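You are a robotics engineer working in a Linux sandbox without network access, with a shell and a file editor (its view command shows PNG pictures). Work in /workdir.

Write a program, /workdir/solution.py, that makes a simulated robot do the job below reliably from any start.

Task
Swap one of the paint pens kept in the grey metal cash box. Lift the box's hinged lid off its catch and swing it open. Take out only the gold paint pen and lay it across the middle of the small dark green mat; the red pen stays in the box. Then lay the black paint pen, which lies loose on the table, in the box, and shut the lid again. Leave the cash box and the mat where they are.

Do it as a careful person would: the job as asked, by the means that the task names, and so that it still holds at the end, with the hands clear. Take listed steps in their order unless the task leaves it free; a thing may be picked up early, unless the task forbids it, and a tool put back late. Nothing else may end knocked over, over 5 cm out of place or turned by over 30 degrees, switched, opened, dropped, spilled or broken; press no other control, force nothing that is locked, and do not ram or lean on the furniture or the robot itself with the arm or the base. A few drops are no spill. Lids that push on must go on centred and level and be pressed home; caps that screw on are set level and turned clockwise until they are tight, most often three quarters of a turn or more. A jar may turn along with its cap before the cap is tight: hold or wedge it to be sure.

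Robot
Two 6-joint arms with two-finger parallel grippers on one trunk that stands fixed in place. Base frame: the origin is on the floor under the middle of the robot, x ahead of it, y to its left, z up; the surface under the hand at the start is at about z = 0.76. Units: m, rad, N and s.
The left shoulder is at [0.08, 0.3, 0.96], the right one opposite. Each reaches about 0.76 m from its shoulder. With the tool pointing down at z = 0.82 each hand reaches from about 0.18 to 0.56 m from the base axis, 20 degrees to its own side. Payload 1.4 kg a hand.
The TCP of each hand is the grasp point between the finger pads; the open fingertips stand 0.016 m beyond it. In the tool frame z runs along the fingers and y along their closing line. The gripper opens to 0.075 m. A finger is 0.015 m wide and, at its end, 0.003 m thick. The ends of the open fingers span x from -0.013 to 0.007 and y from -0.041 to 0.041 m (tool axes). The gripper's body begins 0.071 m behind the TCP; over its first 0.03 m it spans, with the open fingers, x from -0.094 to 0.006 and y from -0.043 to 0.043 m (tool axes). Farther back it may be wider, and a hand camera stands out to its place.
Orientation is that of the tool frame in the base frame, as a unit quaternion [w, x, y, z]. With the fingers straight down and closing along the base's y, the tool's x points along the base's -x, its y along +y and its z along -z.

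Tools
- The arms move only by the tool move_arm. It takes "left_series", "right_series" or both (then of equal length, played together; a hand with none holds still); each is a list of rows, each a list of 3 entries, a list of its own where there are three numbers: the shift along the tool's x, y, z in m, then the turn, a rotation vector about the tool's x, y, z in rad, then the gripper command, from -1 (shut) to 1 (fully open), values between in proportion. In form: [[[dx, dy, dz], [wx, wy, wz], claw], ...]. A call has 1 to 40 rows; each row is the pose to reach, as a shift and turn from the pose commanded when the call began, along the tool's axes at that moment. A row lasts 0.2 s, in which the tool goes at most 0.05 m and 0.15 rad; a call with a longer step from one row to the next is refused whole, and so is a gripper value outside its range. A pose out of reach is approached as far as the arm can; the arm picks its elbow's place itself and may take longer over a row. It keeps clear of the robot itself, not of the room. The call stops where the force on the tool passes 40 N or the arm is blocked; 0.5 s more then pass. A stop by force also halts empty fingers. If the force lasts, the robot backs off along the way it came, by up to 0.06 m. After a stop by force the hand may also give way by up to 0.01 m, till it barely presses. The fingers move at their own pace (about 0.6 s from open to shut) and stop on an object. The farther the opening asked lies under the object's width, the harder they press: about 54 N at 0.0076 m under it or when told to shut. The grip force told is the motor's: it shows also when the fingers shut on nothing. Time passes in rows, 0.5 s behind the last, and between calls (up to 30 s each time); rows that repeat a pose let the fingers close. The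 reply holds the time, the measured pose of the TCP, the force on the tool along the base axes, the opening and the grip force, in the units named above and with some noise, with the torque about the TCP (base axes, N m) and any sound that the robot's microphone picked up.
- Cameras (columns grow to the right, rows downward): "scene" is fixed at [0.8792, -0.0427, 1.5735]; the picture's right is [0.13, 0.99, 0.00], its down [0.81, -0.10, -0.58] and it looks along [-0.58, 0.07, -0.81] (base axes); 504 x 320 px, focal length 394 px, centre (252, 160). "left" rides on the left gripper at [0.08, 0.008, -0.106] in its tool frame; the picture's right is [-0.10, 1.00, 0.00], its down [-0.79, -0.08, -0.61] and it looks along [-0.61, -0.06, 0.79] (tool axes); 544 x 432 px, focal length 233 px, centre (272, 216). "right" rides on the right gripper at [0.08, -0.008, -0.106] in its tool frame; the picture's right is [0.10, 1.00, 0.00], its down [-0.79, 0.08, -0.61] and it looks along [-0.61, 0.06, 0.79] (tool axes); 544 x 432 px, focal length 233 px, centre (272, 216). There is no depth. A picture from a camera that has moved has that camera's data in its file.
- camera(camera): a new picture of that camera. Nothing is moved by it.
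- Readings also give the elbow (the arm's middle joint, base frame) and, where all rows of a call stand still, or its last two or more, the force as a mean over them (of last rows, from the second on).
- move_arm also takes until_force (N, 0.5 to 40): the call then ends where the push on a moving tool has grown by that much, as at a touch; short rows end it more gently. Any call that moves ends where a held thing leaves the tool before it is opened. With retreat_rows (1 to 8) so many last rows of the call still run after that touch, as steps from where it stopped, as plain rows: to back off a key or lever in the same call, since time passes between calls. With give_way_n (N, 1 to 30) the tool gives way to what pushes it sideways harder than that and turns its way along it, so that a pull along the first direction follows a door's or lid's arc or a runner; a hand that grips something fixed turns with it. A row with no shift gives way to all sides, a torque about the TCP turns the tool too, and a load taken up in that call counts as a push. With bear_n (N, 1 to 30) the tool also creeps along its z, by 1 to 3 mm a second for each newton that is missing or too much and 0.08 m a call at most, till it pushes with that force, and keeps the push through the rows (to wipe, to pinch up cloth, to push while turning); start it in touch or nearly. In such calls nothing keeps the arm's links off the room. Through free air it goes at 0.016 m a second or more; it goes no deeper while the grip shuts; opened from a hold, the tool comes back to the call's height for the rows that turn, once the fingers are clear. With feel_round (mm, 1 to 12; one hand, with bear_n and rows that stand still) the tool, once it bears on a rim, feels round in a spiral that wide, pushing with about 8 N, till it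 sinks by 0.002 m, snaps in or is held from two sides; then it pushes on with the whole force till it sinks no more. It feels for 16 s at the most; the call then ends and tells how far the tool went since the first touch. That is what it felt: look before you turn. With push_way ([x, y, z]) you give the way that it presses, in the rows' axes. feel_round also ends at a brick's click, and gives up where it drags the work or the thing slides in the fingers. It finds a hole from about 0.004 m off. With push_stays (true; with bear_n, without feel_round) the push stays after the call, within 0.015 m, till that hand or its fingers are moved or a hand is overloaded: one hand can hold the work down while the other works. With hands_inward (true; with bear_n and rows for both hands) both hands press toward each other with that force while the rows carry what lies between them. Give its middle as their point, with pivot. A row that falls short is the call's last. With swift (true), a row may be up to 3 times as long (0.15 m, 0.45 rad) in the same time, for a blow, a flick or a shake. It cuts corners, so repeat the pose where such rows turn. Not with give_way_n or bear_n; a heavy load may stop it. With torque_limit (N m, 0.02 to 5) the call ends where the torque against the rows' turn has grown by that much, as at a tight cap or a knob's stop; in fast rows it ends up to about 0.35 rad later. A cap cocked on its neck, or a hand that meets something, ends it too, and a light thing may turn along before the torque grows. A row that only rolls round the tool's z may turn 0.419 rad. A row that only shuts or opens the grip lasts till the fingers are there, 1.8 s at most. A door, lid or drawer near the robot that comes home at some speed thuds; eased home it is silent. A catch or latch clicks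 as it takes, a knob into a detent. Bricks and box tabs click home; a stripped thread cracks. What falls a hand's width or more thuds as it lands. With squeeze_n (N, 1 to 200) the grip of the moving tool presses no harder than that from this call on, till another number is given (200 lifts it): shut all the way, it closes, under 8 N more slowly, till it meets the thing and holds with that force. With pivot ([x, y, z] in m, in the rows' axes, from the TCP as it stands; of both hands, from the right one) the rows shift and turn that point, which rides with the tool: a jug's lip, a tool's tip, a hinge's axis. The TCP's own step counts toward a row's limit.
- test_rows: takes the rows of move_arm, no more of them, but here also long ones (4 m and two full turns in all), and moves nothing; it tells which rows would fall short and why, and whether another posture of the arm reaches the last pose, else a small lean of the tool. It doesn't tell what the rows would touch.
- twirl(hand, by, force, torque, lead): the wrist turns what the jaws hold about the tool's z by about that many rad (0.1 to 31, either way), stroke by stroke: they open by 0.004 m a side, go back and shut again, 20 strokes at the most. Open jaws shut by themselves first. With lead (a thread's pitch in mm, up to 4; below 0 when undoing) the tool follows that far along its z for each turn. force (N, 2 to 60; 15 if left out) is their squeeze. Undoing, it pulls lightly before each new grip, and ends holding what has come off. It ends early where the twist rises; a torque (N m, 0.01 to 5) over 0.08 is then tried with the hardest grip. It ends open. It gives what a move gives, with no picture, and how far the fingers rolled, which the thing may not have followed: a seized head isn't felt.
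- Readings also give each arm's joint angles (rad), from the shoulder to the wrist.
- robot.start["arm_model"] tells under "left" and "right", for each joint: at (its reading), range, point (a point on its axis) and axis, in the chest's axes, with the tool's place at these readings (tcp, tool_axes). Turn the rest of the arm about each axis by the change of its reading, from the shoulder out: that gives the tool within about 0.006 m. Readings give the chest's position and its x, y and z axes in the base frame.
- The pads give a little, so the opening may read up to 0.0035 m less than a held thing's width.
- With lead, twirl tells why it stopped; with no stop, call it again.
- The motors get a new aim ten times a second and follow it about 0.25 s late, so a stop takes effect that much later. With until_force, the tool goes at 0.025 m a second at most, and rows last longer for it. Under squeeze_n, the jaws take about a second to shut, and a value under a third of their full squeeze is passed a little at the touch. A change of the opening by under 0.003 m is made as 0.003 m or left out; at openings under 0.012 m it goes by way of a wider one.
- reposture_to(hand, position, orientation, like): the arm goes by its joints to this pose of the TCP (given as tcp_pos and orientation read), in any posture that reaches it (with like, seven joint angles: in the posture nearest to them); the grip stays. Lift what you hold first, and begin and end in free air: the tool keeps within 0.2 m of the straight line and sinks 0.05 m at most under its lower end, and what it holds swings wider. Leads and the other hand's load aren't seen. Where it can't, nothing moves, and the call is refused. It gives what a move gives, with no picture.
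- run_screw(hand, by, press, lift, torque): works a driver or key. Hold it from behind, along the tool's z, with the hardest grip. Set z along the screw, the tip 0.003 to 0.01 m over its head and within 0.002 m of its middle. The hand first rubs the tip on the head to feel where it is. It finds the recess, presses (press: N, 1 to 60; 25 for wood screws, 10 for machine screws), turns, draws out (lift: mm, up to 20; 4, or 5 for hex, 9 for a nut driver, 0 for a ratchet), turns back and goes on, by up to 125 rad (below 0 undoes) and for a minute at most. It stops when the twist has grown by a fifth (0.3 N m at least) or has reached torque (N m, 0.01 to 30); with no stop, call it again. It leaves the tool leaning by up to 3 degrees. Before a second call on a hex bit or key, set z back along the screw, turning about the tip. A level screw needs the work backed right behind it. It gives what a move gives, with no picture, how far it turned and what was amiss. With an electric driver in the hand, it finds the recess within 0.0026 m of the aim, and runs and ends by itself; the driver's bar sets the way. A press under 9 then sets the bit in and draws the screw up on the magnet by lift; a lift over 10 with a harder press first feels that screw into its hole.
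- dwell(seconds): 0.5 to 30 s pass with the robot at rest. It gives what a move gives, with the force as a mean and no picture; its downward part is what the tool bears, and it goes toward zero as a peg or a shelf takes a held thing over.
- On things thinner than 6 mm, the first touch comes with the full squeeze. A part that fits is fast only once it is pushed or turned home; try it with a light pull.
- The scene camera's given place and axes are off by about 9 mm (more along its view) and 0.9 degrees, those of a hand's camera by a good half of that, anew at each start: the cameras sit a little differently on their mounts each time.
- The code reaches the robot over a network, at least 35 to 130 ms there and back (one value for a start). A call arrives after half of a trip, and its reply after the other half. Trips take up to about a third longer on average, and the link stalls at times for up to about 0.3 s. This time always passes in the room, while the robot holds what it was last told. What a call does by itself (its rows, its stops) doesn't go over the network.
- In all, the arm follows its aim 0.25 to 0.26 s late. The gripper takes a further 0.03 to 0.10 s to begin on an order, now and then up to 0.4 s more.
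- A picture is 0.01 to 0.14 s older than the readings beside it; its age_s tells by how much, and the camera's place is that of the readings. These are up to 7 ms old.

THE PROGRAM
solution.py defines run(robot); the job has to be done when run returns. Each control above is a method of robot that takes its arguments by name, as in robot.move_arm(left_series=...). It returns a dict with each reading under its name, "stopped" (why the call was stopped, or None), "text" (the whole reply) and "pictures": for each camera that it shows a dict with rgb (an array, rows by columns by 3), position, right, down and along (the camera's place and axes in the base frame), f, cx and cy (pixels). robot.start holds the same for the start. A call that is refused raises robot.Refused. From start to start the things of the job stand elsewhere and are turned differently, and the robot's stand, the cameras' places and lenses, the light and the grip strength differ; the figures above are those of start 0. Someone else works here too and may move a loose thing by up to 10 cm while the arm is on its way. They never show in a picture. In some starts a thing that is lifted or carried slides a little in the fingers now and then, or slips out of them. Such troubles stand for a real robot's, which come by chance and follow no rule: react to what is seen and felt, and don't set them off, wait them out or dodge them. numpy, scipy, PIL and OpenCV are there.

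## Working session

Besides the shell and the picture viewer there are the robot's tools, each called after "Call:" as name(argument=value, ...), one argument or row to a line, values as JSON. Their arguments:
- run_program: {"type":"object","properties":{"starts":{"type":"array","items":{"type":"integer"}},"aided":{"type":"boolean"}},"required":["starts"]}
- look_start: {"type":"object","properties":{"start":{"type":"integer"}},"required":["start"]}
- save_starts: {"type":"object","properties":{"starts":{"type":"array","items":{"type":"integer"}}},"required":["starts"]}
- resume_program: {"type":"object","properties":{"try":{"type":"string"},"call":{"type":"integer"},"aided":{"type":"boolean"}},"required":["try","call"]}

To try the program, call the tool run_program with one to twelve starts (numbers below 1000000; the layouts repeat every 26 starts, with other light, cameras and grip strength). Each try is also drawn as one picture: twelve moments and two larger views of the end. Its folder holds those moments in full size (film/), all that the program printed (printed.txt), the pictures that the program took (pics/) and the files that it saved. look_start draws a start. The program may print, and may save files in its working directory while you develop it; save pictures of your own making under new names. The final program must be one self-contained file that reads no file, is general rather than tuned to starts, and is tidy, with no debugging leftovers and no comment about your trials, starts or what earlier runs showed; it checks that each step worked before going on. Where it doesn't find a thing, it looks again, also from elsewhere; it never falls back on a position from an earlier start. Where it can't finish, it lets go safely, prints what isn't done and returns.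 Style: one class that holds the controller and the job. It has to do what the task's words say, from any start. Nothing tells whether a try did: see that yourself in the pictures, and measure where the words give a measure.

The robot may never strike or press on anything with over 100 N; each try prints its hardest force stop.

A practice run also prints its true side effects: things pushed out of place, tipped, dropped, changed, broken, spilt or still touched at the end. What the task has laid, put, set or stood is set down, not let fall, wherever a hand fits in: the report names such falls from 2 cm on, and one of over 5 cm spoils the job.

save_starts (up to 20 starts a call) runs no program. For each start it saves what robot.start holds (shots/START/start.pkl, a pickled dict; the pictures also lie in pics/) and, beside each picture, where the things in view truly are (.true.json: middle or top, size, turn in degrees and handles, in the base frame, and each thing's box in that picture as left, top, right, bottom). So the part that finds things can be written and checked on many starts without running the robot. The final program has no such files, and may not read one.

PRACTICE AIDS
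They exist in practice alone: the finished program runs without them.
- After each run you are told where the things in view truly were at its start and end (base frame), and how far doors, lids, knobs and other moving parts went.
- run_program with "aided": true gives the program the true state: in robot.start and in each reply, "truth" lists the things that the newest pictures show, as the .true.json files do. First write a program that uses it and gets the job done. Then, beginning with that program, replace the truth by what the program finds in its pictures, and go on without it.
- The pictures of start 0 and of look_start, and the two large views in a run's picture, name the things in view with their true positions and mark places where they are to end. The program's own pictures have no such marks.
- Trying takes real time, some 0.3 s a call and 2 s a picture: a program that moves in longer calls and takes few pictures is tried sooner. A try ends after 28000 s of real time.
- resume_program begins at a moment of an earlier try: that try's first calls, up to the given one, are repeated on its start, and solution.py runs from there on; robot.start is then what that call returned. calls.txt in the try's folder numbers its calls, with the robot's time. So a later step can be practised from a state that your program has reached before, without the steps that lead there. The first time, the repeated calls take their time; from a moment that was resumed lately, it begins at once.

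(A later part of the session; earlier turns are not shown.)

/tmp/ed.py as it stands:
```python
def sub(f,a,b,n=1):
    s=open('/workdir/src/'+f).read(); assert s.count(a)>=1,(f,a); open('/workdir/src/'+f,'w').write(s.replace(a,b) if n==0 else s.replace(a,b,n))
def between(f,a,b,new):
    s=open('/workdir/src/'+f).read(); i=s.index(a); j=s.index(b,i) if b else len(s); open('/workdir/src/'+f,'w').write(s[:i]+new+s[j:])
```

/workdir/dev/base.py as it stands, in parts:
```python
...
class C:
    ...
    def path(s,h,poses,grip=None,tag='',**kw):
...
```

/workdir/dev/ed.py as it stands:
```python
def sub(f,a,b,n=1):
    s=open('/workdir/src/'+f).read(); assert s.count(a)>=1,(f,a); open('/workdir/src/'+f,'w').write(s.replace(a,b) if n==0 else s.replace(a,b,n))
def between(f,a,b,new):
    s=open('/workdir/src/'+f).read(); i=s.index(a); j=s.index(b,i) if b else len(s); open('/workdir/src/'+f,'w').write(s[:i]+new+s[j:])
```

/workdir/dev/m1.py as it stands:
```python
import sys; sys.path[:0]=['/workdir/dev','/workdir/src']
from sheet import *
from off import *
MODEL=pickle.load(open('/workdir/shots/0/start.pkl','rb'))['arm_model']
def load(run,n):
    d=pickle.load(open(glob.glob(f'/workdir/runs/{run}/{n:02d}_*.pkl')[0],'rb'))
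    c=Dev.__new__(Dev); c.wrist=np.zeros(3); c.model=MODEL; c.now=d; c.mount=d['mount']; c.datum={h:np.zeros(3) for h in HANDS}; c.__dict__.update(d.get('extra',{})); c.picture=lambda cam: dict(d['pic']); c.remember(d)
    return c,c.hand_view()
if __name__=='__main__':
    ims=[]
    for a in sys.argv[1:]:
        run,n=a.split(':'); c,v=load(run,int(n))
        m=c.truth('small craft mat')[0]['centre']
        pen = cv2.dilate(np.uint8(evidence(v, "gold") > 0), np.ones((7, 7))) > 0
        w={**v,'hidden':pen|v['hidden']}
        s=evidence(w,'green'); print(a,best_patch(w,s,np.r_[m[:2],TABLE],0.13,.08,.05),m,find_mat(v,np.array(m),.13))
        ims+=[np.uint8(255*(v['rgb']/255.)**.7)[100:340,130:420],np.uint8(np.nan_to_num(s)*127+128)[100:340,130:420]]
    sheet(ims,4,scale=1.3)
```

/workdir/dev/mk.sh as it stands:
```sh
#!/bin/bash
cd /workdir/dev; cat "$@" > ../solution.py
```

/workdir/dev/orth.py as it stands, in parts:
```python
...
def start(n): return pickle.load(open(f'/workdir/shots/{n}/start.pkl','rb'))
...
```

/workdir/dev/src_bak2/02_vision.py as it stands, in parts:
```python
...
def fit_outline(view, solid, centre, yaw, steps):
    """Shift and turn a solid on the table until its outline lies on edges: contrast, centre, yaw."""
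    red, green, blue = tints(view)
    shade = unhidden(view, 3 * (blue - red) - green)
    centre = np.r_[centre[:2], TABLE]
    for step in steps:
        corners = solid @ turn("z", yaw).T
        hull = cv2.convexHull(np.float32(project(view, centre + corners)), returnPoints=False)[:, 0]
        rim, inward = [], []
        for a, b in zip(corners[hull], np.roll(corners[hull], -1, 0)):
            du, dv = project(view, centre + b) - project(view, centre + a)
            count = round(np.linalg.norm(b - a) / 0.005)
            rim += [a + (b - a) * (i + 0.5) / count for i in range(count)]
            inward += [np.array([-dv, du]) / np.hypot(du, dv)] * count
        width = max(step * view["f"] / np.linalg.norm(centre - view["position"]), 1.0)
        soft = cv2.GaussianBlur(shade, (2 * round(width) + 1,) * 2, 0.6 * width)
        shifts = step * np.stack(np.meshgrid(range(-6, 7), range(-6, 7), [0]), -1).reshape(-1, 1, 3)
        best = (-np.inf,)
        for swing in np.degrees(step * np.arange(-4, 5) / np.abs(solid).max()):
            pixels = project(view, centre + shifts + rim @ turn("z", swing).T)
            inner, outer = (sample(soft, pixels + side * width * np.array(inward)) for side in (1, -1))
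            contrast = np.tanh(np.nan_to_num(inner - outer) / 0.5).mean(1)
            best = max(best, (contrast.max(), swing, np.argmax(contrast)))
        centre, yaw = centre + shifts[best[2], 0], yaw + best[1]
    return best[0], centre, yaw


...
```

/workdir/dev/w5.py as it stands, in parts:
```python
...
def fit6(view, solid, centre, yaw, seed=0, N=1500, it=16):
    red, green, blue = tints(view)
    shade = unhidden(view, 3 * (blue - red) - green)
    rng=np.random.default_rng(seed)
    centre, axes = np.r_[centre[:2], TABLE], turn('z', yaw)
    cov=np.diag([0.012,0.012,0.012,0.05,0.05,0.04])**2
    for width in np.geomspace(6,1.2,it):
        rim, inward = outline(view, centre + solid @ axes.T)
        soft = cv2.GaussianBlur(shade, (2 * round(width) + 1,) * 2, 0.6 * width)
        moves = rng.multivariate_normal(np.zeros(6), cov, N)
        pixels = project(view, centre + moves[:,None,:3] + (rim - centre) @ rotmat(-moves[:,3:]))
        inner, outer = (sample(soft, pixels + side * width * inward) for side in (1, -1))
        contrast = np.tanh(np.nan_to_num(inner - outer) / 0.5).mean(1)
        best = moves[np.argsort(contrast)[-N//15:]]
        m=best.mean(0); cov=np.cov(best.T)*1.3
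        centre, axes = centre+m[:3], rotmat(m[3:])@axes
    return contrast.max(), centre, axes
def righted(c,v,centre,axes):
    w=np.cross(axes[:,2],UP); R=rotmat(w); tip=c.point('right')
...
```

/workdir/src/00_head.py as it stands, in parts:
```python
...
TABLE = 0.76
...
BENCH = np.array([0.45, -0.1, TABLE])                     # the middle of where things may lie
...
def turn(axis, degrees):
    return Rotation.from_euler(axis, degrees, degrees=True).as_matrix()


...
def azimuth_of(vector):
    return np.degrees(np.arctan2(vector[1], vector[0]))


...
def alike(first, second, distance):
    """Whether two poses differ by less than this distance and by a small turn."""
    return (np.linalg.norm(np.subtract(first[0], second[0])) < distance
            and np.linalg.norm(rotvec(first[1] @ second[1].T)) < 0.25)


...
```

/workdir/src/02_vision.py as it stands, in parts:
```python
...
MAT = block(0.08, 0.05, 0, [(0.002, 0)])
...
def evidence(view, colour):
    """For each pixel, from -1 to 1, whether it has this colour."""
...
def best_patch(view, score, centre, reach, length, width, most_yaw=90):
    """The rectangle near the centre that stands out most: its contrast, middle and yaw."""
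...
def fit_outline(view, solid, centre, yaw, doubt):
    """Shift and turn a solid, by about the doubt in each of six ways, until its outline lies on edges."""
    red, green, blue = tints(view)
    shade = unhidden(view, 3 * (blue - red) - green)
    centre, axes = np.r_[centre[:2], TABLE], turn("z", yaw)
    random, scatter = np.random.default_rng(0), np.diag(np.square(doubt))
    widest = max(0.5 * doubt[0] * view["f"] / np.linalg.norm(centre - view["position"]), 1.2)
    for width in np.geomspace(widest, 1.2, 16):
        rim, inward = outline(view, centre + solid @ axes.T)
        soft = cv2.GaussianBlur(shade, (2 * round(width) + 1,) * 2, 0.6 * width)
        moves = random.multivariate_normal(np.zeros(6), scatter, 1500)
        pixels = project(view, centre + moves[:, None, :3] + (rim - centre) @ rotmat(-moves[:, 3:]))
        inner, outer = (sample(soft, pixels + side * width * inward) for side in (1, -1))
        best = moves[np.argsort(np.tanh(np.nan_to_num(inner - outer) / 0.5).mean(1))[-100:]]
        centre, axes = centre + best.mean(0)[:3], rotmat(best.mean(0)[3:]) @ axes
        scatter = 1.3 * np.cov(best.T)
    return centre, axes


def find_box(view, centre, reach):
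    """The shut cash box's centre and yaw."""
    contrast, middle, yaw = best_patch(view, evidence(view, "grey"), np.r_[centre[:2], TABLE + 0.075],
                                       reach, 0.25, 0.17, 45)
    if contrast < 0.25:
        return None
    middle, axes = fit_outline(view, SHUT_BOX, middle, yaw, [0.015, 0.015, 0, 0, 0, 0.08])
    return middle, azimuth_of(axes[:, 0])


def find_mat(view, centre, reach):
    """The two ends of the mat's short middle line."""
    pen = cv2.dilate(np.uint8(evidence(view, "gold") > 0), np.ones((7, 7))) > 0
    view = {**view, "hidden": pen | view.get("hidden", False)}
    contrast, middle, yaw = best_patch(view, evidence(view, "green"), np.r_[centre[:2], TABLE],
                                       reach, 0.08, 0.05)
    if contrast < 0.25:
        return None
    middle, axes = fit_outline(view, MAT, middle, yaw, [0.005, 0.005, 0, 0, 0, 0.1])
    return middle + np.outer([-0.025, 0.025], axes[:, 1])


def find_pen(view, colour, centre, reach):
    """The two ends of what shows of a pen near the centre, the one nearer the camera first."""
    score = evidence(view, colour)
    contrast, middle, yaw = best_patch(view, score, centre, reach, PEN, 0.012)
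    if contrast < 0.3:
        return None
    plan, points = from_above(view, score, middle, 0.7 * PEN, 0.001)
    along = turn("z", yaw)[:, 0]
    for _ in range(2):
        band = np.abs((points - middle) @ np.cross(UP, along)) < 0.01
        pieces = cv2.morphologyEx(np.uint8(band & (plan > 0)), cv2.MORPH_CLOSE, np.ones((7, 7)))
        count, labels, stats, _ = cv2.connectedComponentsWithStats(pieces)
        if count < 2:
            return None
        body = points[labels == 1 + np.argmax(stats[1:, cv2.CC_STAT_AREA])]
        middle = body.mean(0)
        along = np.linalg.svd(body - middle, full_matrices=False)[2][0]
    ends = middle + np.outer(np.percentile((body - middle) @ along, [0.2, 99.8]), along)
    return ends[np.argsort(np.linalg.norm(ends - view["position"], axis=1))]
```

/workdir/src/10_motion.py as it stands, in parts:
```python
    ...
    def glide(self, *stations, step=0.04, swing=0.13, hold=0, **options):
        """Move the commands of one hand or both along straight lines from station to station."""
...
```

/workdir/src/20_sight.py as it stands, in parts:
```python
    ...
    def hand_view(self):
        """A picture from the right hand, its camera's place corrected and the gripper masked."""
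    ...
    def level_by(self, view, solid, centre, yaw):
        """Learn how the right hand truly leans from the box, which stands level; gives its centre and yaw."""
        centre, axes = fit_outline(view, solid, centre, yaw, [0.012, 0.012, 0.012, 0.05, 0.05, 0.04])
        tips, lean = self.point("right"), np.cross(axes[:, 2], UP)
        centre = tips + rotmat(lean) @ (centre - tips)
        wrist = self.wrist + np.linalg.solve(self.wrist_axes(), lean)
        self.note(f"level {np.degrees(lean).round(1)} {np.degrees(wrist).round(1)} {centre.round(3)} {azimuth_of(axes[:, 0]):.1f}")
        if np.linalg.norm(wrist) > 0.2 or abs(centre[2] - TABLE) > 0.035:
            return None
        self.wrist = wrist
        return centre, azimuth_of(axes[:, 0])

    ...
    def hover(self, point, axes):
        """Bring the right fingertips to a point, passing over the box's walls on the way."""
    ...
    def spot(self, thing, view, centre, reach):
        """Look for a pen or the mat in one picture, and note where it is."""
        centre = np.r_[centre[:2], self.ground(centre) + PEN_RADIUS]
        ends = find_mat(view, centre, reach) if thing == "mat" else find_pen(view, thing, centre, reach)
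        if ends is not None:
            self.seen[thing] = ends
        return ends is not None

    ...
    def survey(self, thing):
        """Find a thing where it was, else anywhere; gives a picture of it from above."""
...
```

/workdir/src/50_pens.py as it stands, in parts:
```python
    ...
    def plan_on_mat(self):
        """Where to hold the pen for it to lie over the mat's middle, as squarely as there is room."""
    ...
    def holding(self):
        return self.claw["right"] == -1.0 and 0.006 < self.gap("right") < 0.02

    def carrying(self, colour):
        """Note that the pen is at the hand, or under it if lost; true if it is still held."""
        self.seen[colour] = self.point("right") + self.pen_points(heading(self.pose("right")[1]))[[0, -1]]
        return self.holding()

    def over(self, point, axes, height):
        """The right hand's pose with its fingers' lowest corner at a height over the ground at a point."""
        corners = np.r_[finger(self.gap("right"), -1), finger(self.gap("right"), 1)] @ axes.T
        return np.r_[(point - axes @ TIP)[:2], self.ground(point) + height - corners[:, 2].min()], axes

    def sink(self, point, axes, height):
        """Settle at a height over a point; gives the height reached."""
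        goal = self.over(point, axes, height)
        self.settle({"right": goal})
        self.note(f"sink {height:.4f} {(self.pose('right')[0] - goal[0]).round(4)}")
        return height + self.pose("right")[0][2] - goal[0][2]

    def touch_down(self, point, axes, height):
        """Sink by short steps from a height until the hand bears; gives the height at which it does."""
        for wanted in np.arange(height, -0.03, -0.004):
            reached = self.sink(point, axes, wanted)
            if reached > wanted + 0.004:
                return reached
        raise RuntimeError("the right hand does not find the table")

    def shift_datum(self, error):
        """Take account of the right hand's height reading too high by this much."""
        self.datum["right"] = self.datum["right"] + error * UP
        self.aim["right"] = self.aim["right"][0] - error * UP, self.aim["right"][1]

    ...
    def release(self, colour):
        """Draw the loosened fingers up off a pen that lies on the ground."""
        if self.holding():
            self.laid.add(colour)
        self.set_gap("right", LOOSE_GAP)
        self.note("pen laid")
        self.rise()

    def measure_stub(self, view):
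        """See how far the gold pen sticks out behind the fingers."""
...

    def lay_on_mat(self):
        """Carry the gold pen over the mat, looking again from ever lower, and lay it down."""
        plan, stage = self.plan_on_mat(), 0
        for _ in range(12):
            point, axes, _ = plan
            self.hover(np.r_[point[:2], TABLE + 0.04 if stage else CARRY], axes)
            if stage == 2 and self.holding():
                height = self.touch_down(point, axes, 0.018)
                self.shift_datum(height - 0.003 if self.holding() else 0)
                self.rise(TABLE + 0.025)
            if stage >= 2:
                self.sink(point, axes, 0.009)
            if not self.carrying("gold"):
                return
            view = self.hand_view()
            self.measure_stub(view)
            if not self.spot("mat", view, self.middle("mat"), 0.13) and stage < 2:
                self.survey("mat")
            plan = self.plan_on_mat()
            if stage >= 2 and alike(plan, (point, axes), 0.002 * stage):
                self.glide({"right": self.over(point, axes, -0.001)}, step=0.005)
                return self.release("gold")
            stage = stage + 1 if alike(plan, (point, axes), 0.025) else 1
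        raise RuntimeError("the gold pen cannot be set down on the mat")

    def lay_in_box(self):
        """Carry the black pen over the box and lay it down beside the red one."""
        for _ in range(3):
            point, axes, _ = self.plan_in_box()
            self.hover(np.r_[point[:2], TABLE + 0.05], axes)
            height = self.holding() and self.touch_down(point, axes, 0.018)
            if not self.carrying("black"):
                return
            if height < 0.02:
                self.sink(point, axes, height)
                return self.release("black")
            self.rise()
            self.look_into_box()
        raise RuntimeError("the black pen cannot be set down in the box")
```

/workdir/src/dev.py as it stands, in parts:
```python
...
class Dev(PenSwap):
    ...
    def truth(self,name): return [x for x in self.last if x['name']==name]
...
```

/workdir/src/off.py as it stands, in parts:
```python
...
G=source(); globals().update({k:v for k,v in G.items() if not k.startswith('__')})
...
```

View /workdir/pics/v.png

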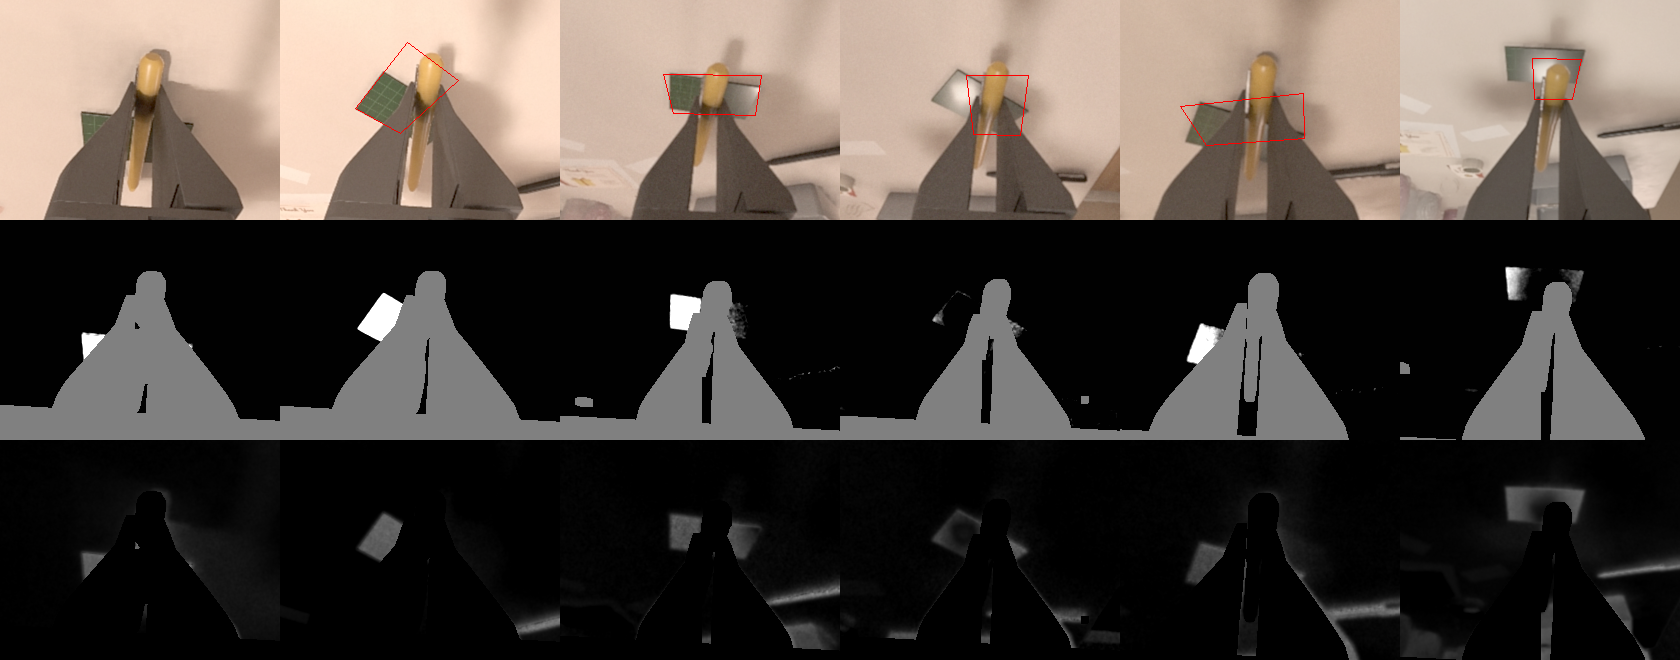

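```bash
cd /workdir/dev; cat > /tmp/e.py <<'E'
import sys; sys.path.insert(0,'/workdir/dev')
from ed import *
sub('02_vision.py','''    """Shift and turn a solid, by about the doubt in each of six ways, until its outline lies on edges."""''',
'''    """Move a solid, by about the doubt in each of six ways, until its outline lies on edges.

    Gives how well it fits, from 0 to 1, its centre and its axes.
    """''')
sub('02_vision.py','''        best = moves[np.argsort(np.tanh(np.nan_to_num(inner - outer) / 0.5).mean(1))[-100:]]
''','''        contrast = np.tanh(np.nan_to_num(inner - outer) / 0.5).mean(1)
        best = moves[np.argsort(contrast)[-100:]]
''')
sub('02_vision.py','''    return centre, axes
''','''    return contrast.max(), centre, axes
''')
sub('02_vision.py','middle, axes = fit_outline(view, SHUT','_, middle, axes = fit_outline(view, SHUT')
sub('20_sight.py','centre, axes = fit_outline(','_, centre, axes = fit_outline(')
between('02_vision.py','def find_mat','def find_pen','''def find_mat(view, centre, reach, known=None):
    """The two ends of the mat's short middle line; in glare it is found only about its known ends."""
    pen = cv2.dilate(np.uint8(evidence(view, "gold") > 0), np.ones((7, 7))) > 0
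    view = {**view, "hidden": pen | view.get("hidden", False)}
    contrast, middle, yaw = best_patch(view, evidence(view, "green"), np.r_[centre[:2], TABLE],
                                       reach, 0.08, 0.05)
    guesses = [(middle, yaw), (middle, yaw + 90)] if contrast > 0.25 else []
    if known is not None:
        guesses.append((known.mean(0), azimuth_of(known[1] - known[0]) - 90))
    fits = [fit_outline(view, MAT, *guess, [0.007, 0.007, 0, 0, 0, 0.1]) for guess in guesses]
    contrast, middle, axes = max(fits, key=lambda fit: fit[0], default=(0, None, None))
    return middle + np.outer([-0.025, 0.025], axes[:, 1]) if contrast > 0.35 else None


''')
sub('20_sight.py','''        ends = find_mat(view, centre, reach) if thing == "mat" else find_pen(view, thing, centre, reach)
''','''        if thing == "mat":
            ends = find_mat(view, centre, reach, self.seen.get(thing))
        else:
            ends = find_pen(view, thing, centre, reach)
''')
between('50_pens.py','    def lay_on_mat','    def lay_in_box','''    def lay_on_mat(self):
        """Carry the gold pen over the mat, feel the mat's height, look again and lay the pen down."""
        plan, felt = self.plan_on_mat(), False
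        for _ in range(8):
            point, axes, _ = plan
            self.hover(np.r_[point[:2], TABLE + 0.075], axes)
            if not self.carrying("gold"):
                return
            view = self.hand_view()
            self.measure_stub(view)
            if not self.spot("mat", view, self.middle("mat"), 0.13):
                self.survey("mat")
            plan = self.plan_on_mat()
            if alike(plan, (point, axes), 0.02):
                point, axes, _ = plan
                if felt:
                    self.sink(point, axes, 0.009)
                    self.glide({"right": self.over(point, axes, -0.001)}, step=0.005)
                    return self.release("gold")
                height, felt = self.touch_down(point, axes, 0.018), True
                self.shift_datum(height - 0.003 if self.holding() else 0)
        raise RuntimeError("the gold pen cannot be set down on the mat")

''')
E
python /tmp/e.py; cat > m6.py <<'E'
from m1 import *
import json,os,re
from multiprocessing import Pool
G['LOG']=[]
def job(a):
    run,n=a
    if 'scene' in glob.glob(f'/workdir/runs/{run}/{n:02d}_*')[0]: return
    c,v=load(run,n); m=c.truth('small craft mat')
    if not m or c.point('right')[2]<TABLE+0.03: return
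    m=m[0]; S=[]; f0=G['fit_outline']
    def f(*a): r=f0(*a); S.append(round(float(r[0]),2)); return r
    G['fit_outline']=f
    known=np.array(m['centre'])+[0.008,0.012,0]+np.outer([-0.025,0.025],turn('z',m['yaw']+4)[:,1])
    r=find_mat(v,np.array(m['centre']),.13,known)
    far=known+[0.06,0.07,0]; G['fit_outline']=f0
    s=max(f0(v,MAT,np.array(m['centre'])+d,m['yaw'],[0.007,0.007,0,0,0,0.1])[0] for d in([0.07,0.07,0],[-0.05,-0.07,0],[0.0,0.09,0]))
    return run[4:],n,round(c.point('right')[2]-TABLE,2),S,round(float(s),2),None if r is None else np.r_[(r.mean(0)-m['centre'])[:2]*1000,(azimuth_of(r[1]-r[0])-m['yaw'])%180-90].round().tolist()
A=[(run.split('/')[3],int(n)) for run in sorted(glob.glob('/workdir/runs/05[47]*/log.txt')) for n in re.findall(r'pic (\d+) spot mat',open(run).read())]
with Pool(2) as p: R=[r for r in p.map(job,A) if r]
print(len(R),'best score pct',np.percentile([max(r[3]) for r in R],[0,5,25,50,100]),'false',np.percentile([r[4] for r in R],[50,90,100]))
for r in R:
    if r[5] is None or abs(r[5][2])>6 or max(r[3])<0.5 or r[4]>0.35: print(r)
E=[]
for n in range(40):
    d=pickle.load(open(f'/workdir/shots/{n}/start.pkl','rb')); T=json.load(open(glob.glob(f'/workdir/shots/{n}/pics/*scene.true.json')[0]))
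    T=T['things'] if isinstance(T,dict) else T; v=d['pictures']['scene']; m=[t for t in T if t['name']=='small craft mat']
    r=find_mat(v,BENCH,0.33)
    if r is None: print('scene none',n)
    else: E.append(np.r_[(r.mean(0)-m[0]['centre'])[:2]*1000,(azimuth_of(r[1]-r[0])-m[0]['yaw'])%180-90])
print(np.std(E,0),np.abs(E).max(0))
E
time python m6.py
```

```text
70 best score pct [0.24  0.27  0.385 0.485 0.84 ] false [0.15 0.37 0.84]
('start15', 17, np.float64(0.09), [0.4, 0.31, 0.43], 0.19, [-5.0, 6.0, 2.0])
('start15', 18, np.float64(0.04), [0.41, 0.25, 0.41], 0.11, [-6.0, 4.0, 0.0])
('start15', 21, np.float64(0.12), [0.69, 0.29, 0.69], 0.42, [-4.0, 1.0, 0.0])
('start2', 14, np.float64(0.09), [0.42, 0.25, 0.43], 0.16, [-1.0, 7.0, 2.0])
('start2', 15, np.float64(0.05), [0.43, 0.26, 0.43], 0.02, [-3.0, 6.0, 2.0])
('start2', 18, np.float64(0.12), [0.58, 0.28, 0.58], 0.37, [-0.0, 5.0, 1.0])
('start23', 14, np.float64(0.1), [0.42, 0.23, 0.42], 0.17, [-0.0, -0.0, 3.0])
('start23', 15, np.float64(0.04), [0.46, 0.21, 0.46], 0.18, [-1.0, -0.0, 2.0])
('start25', 9, np.float64(0.12), [0.76, 0.34, 0.76], 0.51, [3.0, 4.0, 2.0])
('start25', 15, np.float64(0.04), [0.45, 0.29, 0.45], 0.13, [3.0, 4.0, 4.0])
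('start25', 17, np.float64(0.11), [0.54, 0.22, 0.54], 0.37, [1.0, -1.0, 2.0])
('start52', 14, np.float64(0.09), [0.32, 0.24, 0.32], 0.26, None)
('start52', 15, np.float64(0.04), [0.26, 0.2, 0.26], 0.15, None)
('start52', 17, np.float64(0.12), [0.48, 0.25, 0.48], 0.53, [-3.0, 3.0, -1.0])
('start52', 25, np.float64(0.12), [0.49, 0.24, 0.49], 0.34, [-3.0, 7.0, -2.0])
('start55', 9, np.float64(0.12), [0.84, 0.37, 0.84], 0.84, [-4.0, -6.0, -1.0])
('start55', 14, np.float64(0.09), [0.41, 0.25, 0.41], 0.18, [-10.0, -12.0, -2.0])
('start55', 15, np.float64(0.04), [0.17, 0.17, 0.27], 0.14, None)
('start55', 17, np.float64(0.04), [0.09, 0.28, 0.29], 0.07, None)
('start55', 19, np.float64(0.04), [0.21, 0.28, 0.33], 0.18, None)
('start55', 20, np.float64(0.04), [0.46, 0.32, 0.47], 0.07, [-4.0, -1.0, 0.0])
('start55', 21, np.float64(0.04), [0.35, 0.24, 0.36], 0.15, [-6.0, -8.0, -2.0])
('start56', 14, np.float64(0.09), [0.4, 0.23, 0.4], 0.19, [-2.0, 1.0, -2.0])
('start56', 15, np.float64(0.04), [0.37, 0.23, 0.36], 0.17, [-5.0, 3.0, -2.0])
('start56', 19, np.float64(0.04), [0.27], 0.17, None)
('start56', 21, np.float64(0.04), [0.35, 0.24, 0.34], 0.18, None)
('start57', 14, np.float64(0.1), [0.29, 0.22, 0.49], 0.13, [3.0, 6.0, 7.0])
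('start57', 16, np.float64(0.04), [0.41, 0.3, 0.41], 0.05, [3.0, -1.0, 9.0])
('start58', 9, np.float64(0.12), [0.8, 0.38, 0.8], 0.8, [2.0, 5.0, -0.0])
('start58', 14, np.float64(0.09), [0.44, 0.3, 0.43], 0.02, [-6.0, 6.0, -1.0])
('start58', 15, np.float64(0.05), [0.43, 0.29, 0.44], 0.03, [-3.0, 2.0, -1.0])
('start58', 17, np.float64(0.12), [0.66, 0.31, 0.66], 0.38, [3.0, 2.0, -1.0])
('start59', 15, np.float64(0.05), [0.45, 0.28, 0.44], 0.05, [-5.0, 0.0, -1.0])
('start59', 18, np.float64(0.12), [0.6, 0.27, 0.6], 0.37, [0.0, 3.0, 1.0])
('start61', 14, np.float64(0.09), [0.4, 0.26, 0.4], 0.11, [-4.0, -1.0, -2.0])
('start61', 15, np.float64(0.04), [0.29, 0.22, 0.29], 0.12, None)
('start61', 17, np.float64(0.04), [0.22, 0.26, 0.26], 0.11, None)
('start61', 18, np.float64(0.04), [0.27, 0.21, 0.25], 0.1, None)
('start61', 19, np.float64(0.04), [0.33, 0.22, 0.34], 0.12, None)
('start61', 21, np.float64(0.04), [0.2, 0.28, 0.26], 0.12, None)
('start61', 22, np.float64(0.04), [0.3, 0.21, 0.29], 0.13, None)
('start61', 23, np.float64(0.04), [0.31, 0.23, 0.31], 0.13, None)
('start61', 25, np.float64(0.04), [0.21, 0.24, 0.24], 0.14, None)
('start64', 20, np.float64(0.09), [0.42, 0.28, 0.42], 0.03, [-1.0, 8.0, 0.0])
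('start64', 21, np.float64(0.04), [0.38, 0.28, 0.38], 0.04, [-2.0, 7.0, 0.0])
scene none 10
scene none 17
scene none 18
scene none 21
scene none 31
[13.8572 11.4038  2.4842] [34.2203 31.6227 11.4549]
real	1m3.466s
user	1m39.818s
sys	0m3.858s
```

```bash
cd /workdir/src; ls -la; cat mk.sh; wc -l *.py; cat 00_head.py 02_vision.py
```

```text
total 180
drwxr-xr-x 2 agent agent  4096 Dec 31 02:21 .
drwxr-xr-x 9 agent agent  4096 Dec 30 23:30 ..
-rw-r--r-- 1 agent agent  4179 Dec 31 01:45 00_head.py
-rw-r--r-- 1 agent agent  8557 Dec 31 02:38 02_vision.py
-rw-r--r-- 1 agent agent  1532 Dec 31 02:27 05_class.py
-rw-r--r-- 1 agent agent  7069 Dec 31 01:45 10_motion.py
-rw-r--r-- 1 agent agent  8983 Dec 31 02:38 20_sight.py
-rw-r--r-- 1 agent agent  5780 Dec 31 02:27 30_catch.py
-rw-r--r-- 1 agent agent  4438 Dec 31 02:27 40_lid.py
-rw-r--r-- 1 agent agent 13467 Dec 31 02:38 50_pens.py
-rw-r--r-- 1 agent agent  4582 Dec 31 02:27 60_job.py
-rw-r--r-- 1 agent agent  4886 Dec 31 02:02 dev.py
-rw-r--r-- 1 agent agent   527 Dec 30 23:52 emb.py
-rwxr-xr-x 1 agent agent   115 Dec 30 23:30 mk.sh
-rw-r--r-- 1 agent agent   515 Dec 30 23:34 off.py
-rw-r--r-- 1 agent agent  2718 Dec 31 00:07 old_40_lid_handle.txt
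-rw-r--r-- 1 agent agent 11522 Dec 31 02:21 state.txt
-rw-r--r-- 1 agent agent   227 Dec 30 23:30 t1.py
-rw-r--r-- 1 agent agent   256 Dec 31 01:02 t10.py
-rw-r--r-- 1 agent agent    51 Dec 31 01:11 t11.py
-rw-r--r-- 1 agent agent  1438 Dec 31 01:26 t12.py
-rw-r--r-- 1 agent agent   376 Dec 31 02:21 t13.py
-rw-r--r-- 1 agent agent  1172 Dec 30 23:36 t2.py
-rw-r--r-- 1 agent agent  1143 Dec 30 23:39 t3.py
-rw-r--r-- 1 agent agent   203 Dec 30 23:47 t4.py
-rw-r--r-- 1 agent agent  1280 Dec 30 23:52 t5.py
-rw-r--r-- 1 agent agent  1418 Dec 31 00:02 t6.py
-rw-r--r-- 1 agent agent   253 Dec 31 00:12 t7.py
-rw-r--r-- 1 agent agent   889 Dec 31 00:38 t8.py
-rw-r--r-- 1 agent agent   270 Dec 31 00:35 t9.py
#!/bin/bash
cd /workdir/src; cat [0-9][0-9]_*.py dev.py "$@" > ../solution.py; python -m py_compile ../solution.py
  100 00_head.py
  167 02_vision.py
   22 05_class.py
  137 10_motion.py
  182 20_sight.py
  118 30_catch.py
   84 40_lid.py
  258 50_pens.py
  101 60_job.py
   71 dev.py
    7 emb.py
   10 off.py
    6 t1.py
    5 t10.py
    2 t11.py
   27 t12.py
    8 t13.py
   23 t2.py
   19 t3.py
    5 t4.py
   23 t5.py
   27 t6.py
    6 t7.py
   19 t8.py
    6 t9.py
 1433 total
"""Swap the gold paint pen in the cash box for the black one on the table."""
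from contextlib import suppress
from itertools import product

import cv2
import numpy as np
from scipy.optimize import least_squares
from scipy.spatial.transform import Rotation

HANDS = ("left", "right")
JOINTS = [0, 1, 3, 4, 5, 6]                               # the readings that are real joints
STIFFNESS = np.array([80.0, 80, 80, 10, 10, 10])          # N m / rad
FRICTION = np.array([0.4, 1.0, 1.1, 0.13, 0.1, 0.1])      # N m
WOBBLE = (-1.5, 1.5, -1.2, 1.2, -0.9, 0.9, -0.6, 0.6, 0)  # in shares of the friction
ELBOW = 3
BEFORE_BOX = [0.2, 0.8, 0, 1.9, -0.5, 0.5, 0.8]           # postures that seed the inverse kinematics
BEHIND_BOX = [0, 1, 0, 1.4, 1, 0.7, 1.4]
BEHIND_LID = [0.1, 0, 0, 2.2, 0, 1, -0.3]
OVER_TABLE = [0.4, 0.8, 0, 1.4, 1, 1.5, 0.4]
SHOULDER = np.array([0.08, -0.3, 0.96])                   # the right one
UP = np.array([0.0, 0.0, 1.0])
DOWN = np.diag([-1.0, 1.0, -1.0])
TIP = np.array([-0.003, 0.0, 0.016])                      # between the fingertips, tool frame
HEEL = np.array([0.004, -0.0375, 0.016])                  # corner of the right hand's lower finger
TABLE = 0.76
WALL = 0.084                                              # the cash box's half width
HINGE = np.array([0.0, 0.086, 0.054])                     # in the box's frame
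LEVER_X = -0.013                                          # where along the lip the finger levers
LID_DEPTH = 0.024                                         # from the lid's rim to its ceiling
PROPPED = 11                                              # degrees that the lid is open on the finger

PEN = 0.138                                               # a paint pen's length
PEN_RADIUS = 0.006
PEN_GAP = 0.034                                           # the opening that comes down round a pen
LOOSE_GAP = 0.022                                         # and that which cages it without a grip
TILTS = range(0, 35, 5)                                   # degrees that the hand may lean to reach it
STUB = 0.03                                               # how much of a held pen sticks out behind
CARRY = TABLE + 0.095                                     # the fingertips' height over the box's walls
BENCH = np.array([0.45, -0.1, TABLE])                     # the middle of where things may lie
VANTAGES = [(0.36, -0.14), (0.36, -0.32), (0.5, -0.3), (0.5, -0.14)]


def turn(axis, degrees):
    return Rotation.from_euler(axis, degrees, degrees=True).as_matrix()


def rotvec(matrix):
    return Rotation.from_matrix(matrix).as_rotvec()


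def rotmat(vector):
    return Rotation.from_rotvec(vector).as_matrix()


def pointing(azimuth, tilt, roll=0.0):
    """Fingers down, tilted toward the azimuth, then rolled about that direction."""
    return turn("z", azimuth) @ turn("x", roll) @ turn("y", -tilt) @ DOWN


def azimuth_of(vector):
    return np.degrees(np.arctan2(vector[1], vector[0]))


def heading(axes):
    """The azimuth of a hand that points down."""
    return azimuth_of(axes[:, 1]) - 90


def angle_between(first, second):
    return abs((first - second + 180) % 360 - 180)


def alike(first, second, distance):
    """Whether two poses differ by less than this distance and by a small turn."""
    return (np.linalg.norm(np.subtract(first[0], second[0])) < distance
            and np.linalg.norm(rotvec(first[1] @ second[1].T)) < 0.25)


def claw_for(gap):
    return float(np.clip(gap / 0.0375 - 1, -1, 1))


def foot_on(ends, point):
    """The point of the line through two ends that lies nearest to this one."""
    along = ends[1] - ends[0]
    return ends[0] + along * ((point - ends[0]) @ along) / (along @ along)


def distance_to(ends, points):
    """How far points lie from the stretch between two ends, seen from above."""
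    along, rays = (ends[1] - ends[0])[:2], (points - ends[0])[..., :2]
    share = np.clip(rays @ along / (along @ along), 0, 1)
    return np.linalg.norm(rays - share[..., None] * along, axis=-1)


def placed(point, axes, offset=TIP):
    """The TCP pose that puts a point of the tool at a point of the room."""
    return np.asarray(point, float) - axes @ offset, axes


def block(length, width, corner, levels):
    """The corner points of a rounded block, from levels of (height, inset)."""
    return np.array([[sx * (length / 2 - inset - dx), sy * (width / 2 - inset - dy), z]
                     for z, inset in levels for sx in (-1, 1) for sy in (-1, 1)
                     for dx, dy in ((0, corner), (0.3 * corner, 0.3 * corner), (corner, 0))])


SHUT_BOX = block(0.247, 0.168, 0.008, [(0, 0.007), (0.054, 0), (0.072, 0.001), (0.08, 0.008)])
OPEN_BOX = block(0.247, 0.168, 0.008, [(0, 0.007), (0.053, 0)])
MAT = block(0.08, 0.05, 0, [(0.002, 0)])
PLATE = np.array([[x, y, z] for x in (-0.094, 0.008) for y in (-0.075, 0.075) for z in (-0.062, -0.1)])


def finger(gap, side):
    """Points along the three edges of one finger from its tip up, in the tool frame."""
    return np.array([[x, side * (gap / 2 + y), TIP[2] - up] for up in np.arange(0, 0.085, 0.006)
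                     for x, y in ((0.007, 0), (0.007, np.interp(up, [0, 0.03, 0.07], [0.003, 0.007, 0.023])),
                                  (-0.007 - 0.75 * up, 0))])


def project(view, points):
    rays = points - view["position"]
    scale = view["f"] / np.maximum(rays @ view["along"], 0.01)
    return np.stack([view["cx"] - 0.5 + scale * (rays @ view["right"]),
                     view["cy"] - 0.5 + scale * (rays @ view["down"])], -1)


def sample(image, pixels):
    return cv2.remap(image, np.float32(pixels), None, cv2.INTER_LINEAR, borderValue=np.nan)


def tints(view):
    """The logarithms of red, green and blue against those of the table."""
    image = cv2.GaussianBlur(np.float32(view["rgb"]), (0, 0), 0.7) + 6
    low, high = np.percentile(image[..., 1], [80, 95])
    table = np.median(image[(image[..., 1] >= low) & (image[..., 1] <= high)], axis=0)
    return np.moveaxis(np.log(image / table), 2, 0)


def unhidden(view, image):
    return np.float32(np.where(view.get("hidden", False), np.nan, image))


def evidence(view, colour):
    """For each pixel, from -1 to 1, whether it has this colour."""
    red, green, blue = tints(view)
    if colour == "grey":
        score = np.clip((blue - red - 0.12 * green - 0.085) / 0.05, -1, 1) * np.clip(green / 0.3 + 4.5, 0, 1)
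    elif colour == "green":
        score = np.min([2 * green - red - blue - 0.15, green - red + 0.08, green - blue - 0.03,
                        -green - 0.55], axis=0) / 0.1
    elif colour == "gold":
        score = np.minimum(green - blue - 0.35, red - green + 0.05) / 0.15
    elif colour == "red":
        score = (red - green - 0.55) / 0.2
    else:
        against = cv2.morphologyEx(green, cv2.MORPH_BLACKHAT, np.ones((31, 31)))
        score = np.min([-green - 1.1, against - 0.45, 0.6 - 2 * abs(green - red)], axis=0) / 0.2
    return unhidden(view, np.clip(score, -1, 1))


def from_above(view, score, centre, reach, pitch):
    """The score as it lies on the level plane through the centre, and the points of that plane."""
    steps = np.arange(-reach, reach, pitch)
    points = centre + np.stack(np.meshgrid(steps, steps, [0.0]), -1)[:, :, 0]
    return np.nan_to_num(sample(score, project(view, points))), points


def best_patch(view, score, centre, reach, length, width, most_yaw=90):
    """The rectangle near the centre that stands out most: its contrast, middle and yaw."""
    pitch = min(width / 6, length / 25)
    plan, points = from_above(view, score, centre, reach + length / 2, pitch)
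    steps = pitch * np.arange(-round(0.7 * length / pitch), round(0.7 * length / pitch) + 1)
    x, y = np.meshgrid(steps, steps)
    near = np.linalg.norm(points - centre, axis=2) < reach
    best = (-np.inf,)
    for yaw in range(-most_yaw, most_yaw, 5):
        c, s = np.cos(np.radians(yaw)), np.sin(np.radians(yaw))
        beyond = np.maximum(abs(c * x + s * y) - length / 2, abs(c * y - s * x) - width / 2)
        inside, around = beyond < 0, (beyond > 0.002) & (beyond < 0.002 + 0.1 * length)
        match = cv2.filter2D(plan, -1, np.float32(inside / inside.sum() - around / around.sum()) / 2)
        spot = np.unravel_index(np.argmax(np.where(near, match, -1)), match.shape)
        best = max(best, (match[spot], yaw, spot))
    return best[0], points[best[2]], best[1]


def outline(view, corners):
    """Points round the outline that a solid shows, and the picture's way inward at each."""
    pixels = project(view, corners)
    hull = cv2.convexHull(np.float32(pixels), returnPoints=False)[:, 0]
    sides = pixels[np.roll(hull, -1)] - pixels[hull]
    lengths = np.linalg.norm(sides, axis=1)
    side, share = np.divmod(np.interp(np.arange(0.5, 200) / 200, np.r_[0, lengths.cumsum() / lengths.sum()],
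                                      range(len(hull) + 1)), 1)
    side = np.int32(side)
    first, last = corners[hull[side]], corners[np.roll(hull, -1)[side]]
    return first + share[:, None] * (last - first), sides[side, ::-1] * [-1, 1] / lengths[side, None]


def fit_outline(view, solid, centre, yaw, doubt):
    """Move a solid, by about the doubt in each of six ways, until its outline lies on edges.

    Gives how well it fits, from 0 to 1, its centre and its axes.
    """
    red, green, blue = tints(view)
    shade = unhidden(view, 3 * (blue - red) - green)
    centre, axes = np.r_[centre[:2], TABLE], turn("z", yaw)
    random, scatter = np.random.default_rng(0), np.diag(np.square(doubt))
    widest = max(0.5 * doubt[0] * view["f"] / np.linalg.norm(centre - view["position"]), 1.2)
    for width in np.geomspace(widest, 1.2, 16):
        rim, inward = outline(view, centre + solid @ axes.T)
        soft = cv2.GaussianBlur(shade, (2 * round(width) + 1,) * 2, 0.6 * width)
        moves = random.multivariate_normal(np.zeros(6), scatter, 1500)
        pixels = project(view, centre + moves[:, None, :3] + (rim - centre) @ rotmat(-moves[:, 3:]))
        inner, outer = (sample(soft, pixels + side * width * inward) for side in (1, -1))
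        contrast = np.tanh(np.nan_to_num(inner - outer) / 0.5).mean(1)
        best = moves[np.argsort(contrast)[-100:]]
        centre, axes = centre + best.mean(0)[:3], rotmat(best.mean(0)[3:]) @ axes
        scatter = 1.3 * np.cov(best.T)
    return contrast.max(), centre, axes


def find_box(view, centre, reach):
    """The shut cash box's centre and yaw."""
    contrast, middle, yaw = best_patch(view, evidence(view, "grey"), np.r_[centre[:2], TABLE + 0.075],
                                       reach, 0.25, 0.17, 45)
    if contrast < 0.25:
        return None
    _, middle, axes = fit_outline(view, SHUT_BOX, middle, yaw, [0.015, 0.015, 0, 0, 0, 0.08])
    return middle, azimuth_of(axes[:, 0])


def find_mat(view, centre, reach, known=None):
    """The two ends of the mat's short middle line; in glare it is found only about its known ends."""
    pen = cv2.dilate(np.uint8(evidence(view, "gold") > 0), np.ones((7, 7))) > 0
    view = {**view, "hidden": pen | view.get("hidden", False)}
    contrast, middle, yaw = best_patch(view, evidence(view, "green"), np.r_[centre[:2], TABLE],
                                       reach, 0.08, 0.05)
    guesses = [(middle, yaw), (middle, yaw + 90)] if contrast > 0.25 else []
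    if known is not None:
        guesses.append((known.mean(0), azimuth_of(known[1] - known[0]) - 90))
    fits = [fit_outline(view, MAT, *guess, [0.007, 0.007, 0, 0, 0, 0.1]) for guess in guesses]
    contrast, middle, axes = max(fits, key=lambda fit: fit[0], default=(0, None, None))
    return middle + np.outer([-0.025, 0.025], axes[:, 1]) if contrast > 0.35 else None


def find_pen(view, colour, centre, reach):
    """The two ends of what shows of a pen near the centre, the one nearer the camera first."""
    score = evidence(view, colour)
    contrast, middle, yaw = best_patch(view, score, centre, reach, PEN, 0.012)
    if contrast < 0.3:
        return None
    plan, points = from_above(view, score, middle, 0.7 * PEN, 0.001)
    along = turn("z", yaw)[:, 0]
    for _ in range(2):
        band = np.abs((points - middle) @ np.cross(UP, along)) < 0.01
        pieces = cv2.morphologyEx(np.uint8(band & (plan > 0)), cv2.MORPH_CLOSE, np.ones((7, 7)))
        count, labels, stats, _ = cv2.connectedComponentsWithStats(pieces)
        if count < 2:
            return None
        body = points[labels == 1 + np.argmax(stats[1:, cv2.CC_STAT_AREA])]
        middle = body.mean(0)
        along = np.linalg.svd(body - middle, full_matrices=False)[2][0]
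    ends = middle + np.outer(np.percentile((body - middle) @ along, [0.2, 99.8]), along)
    return ends[np.argsort(np.linalg.norm(ends - view["position"], axis=1))]
```

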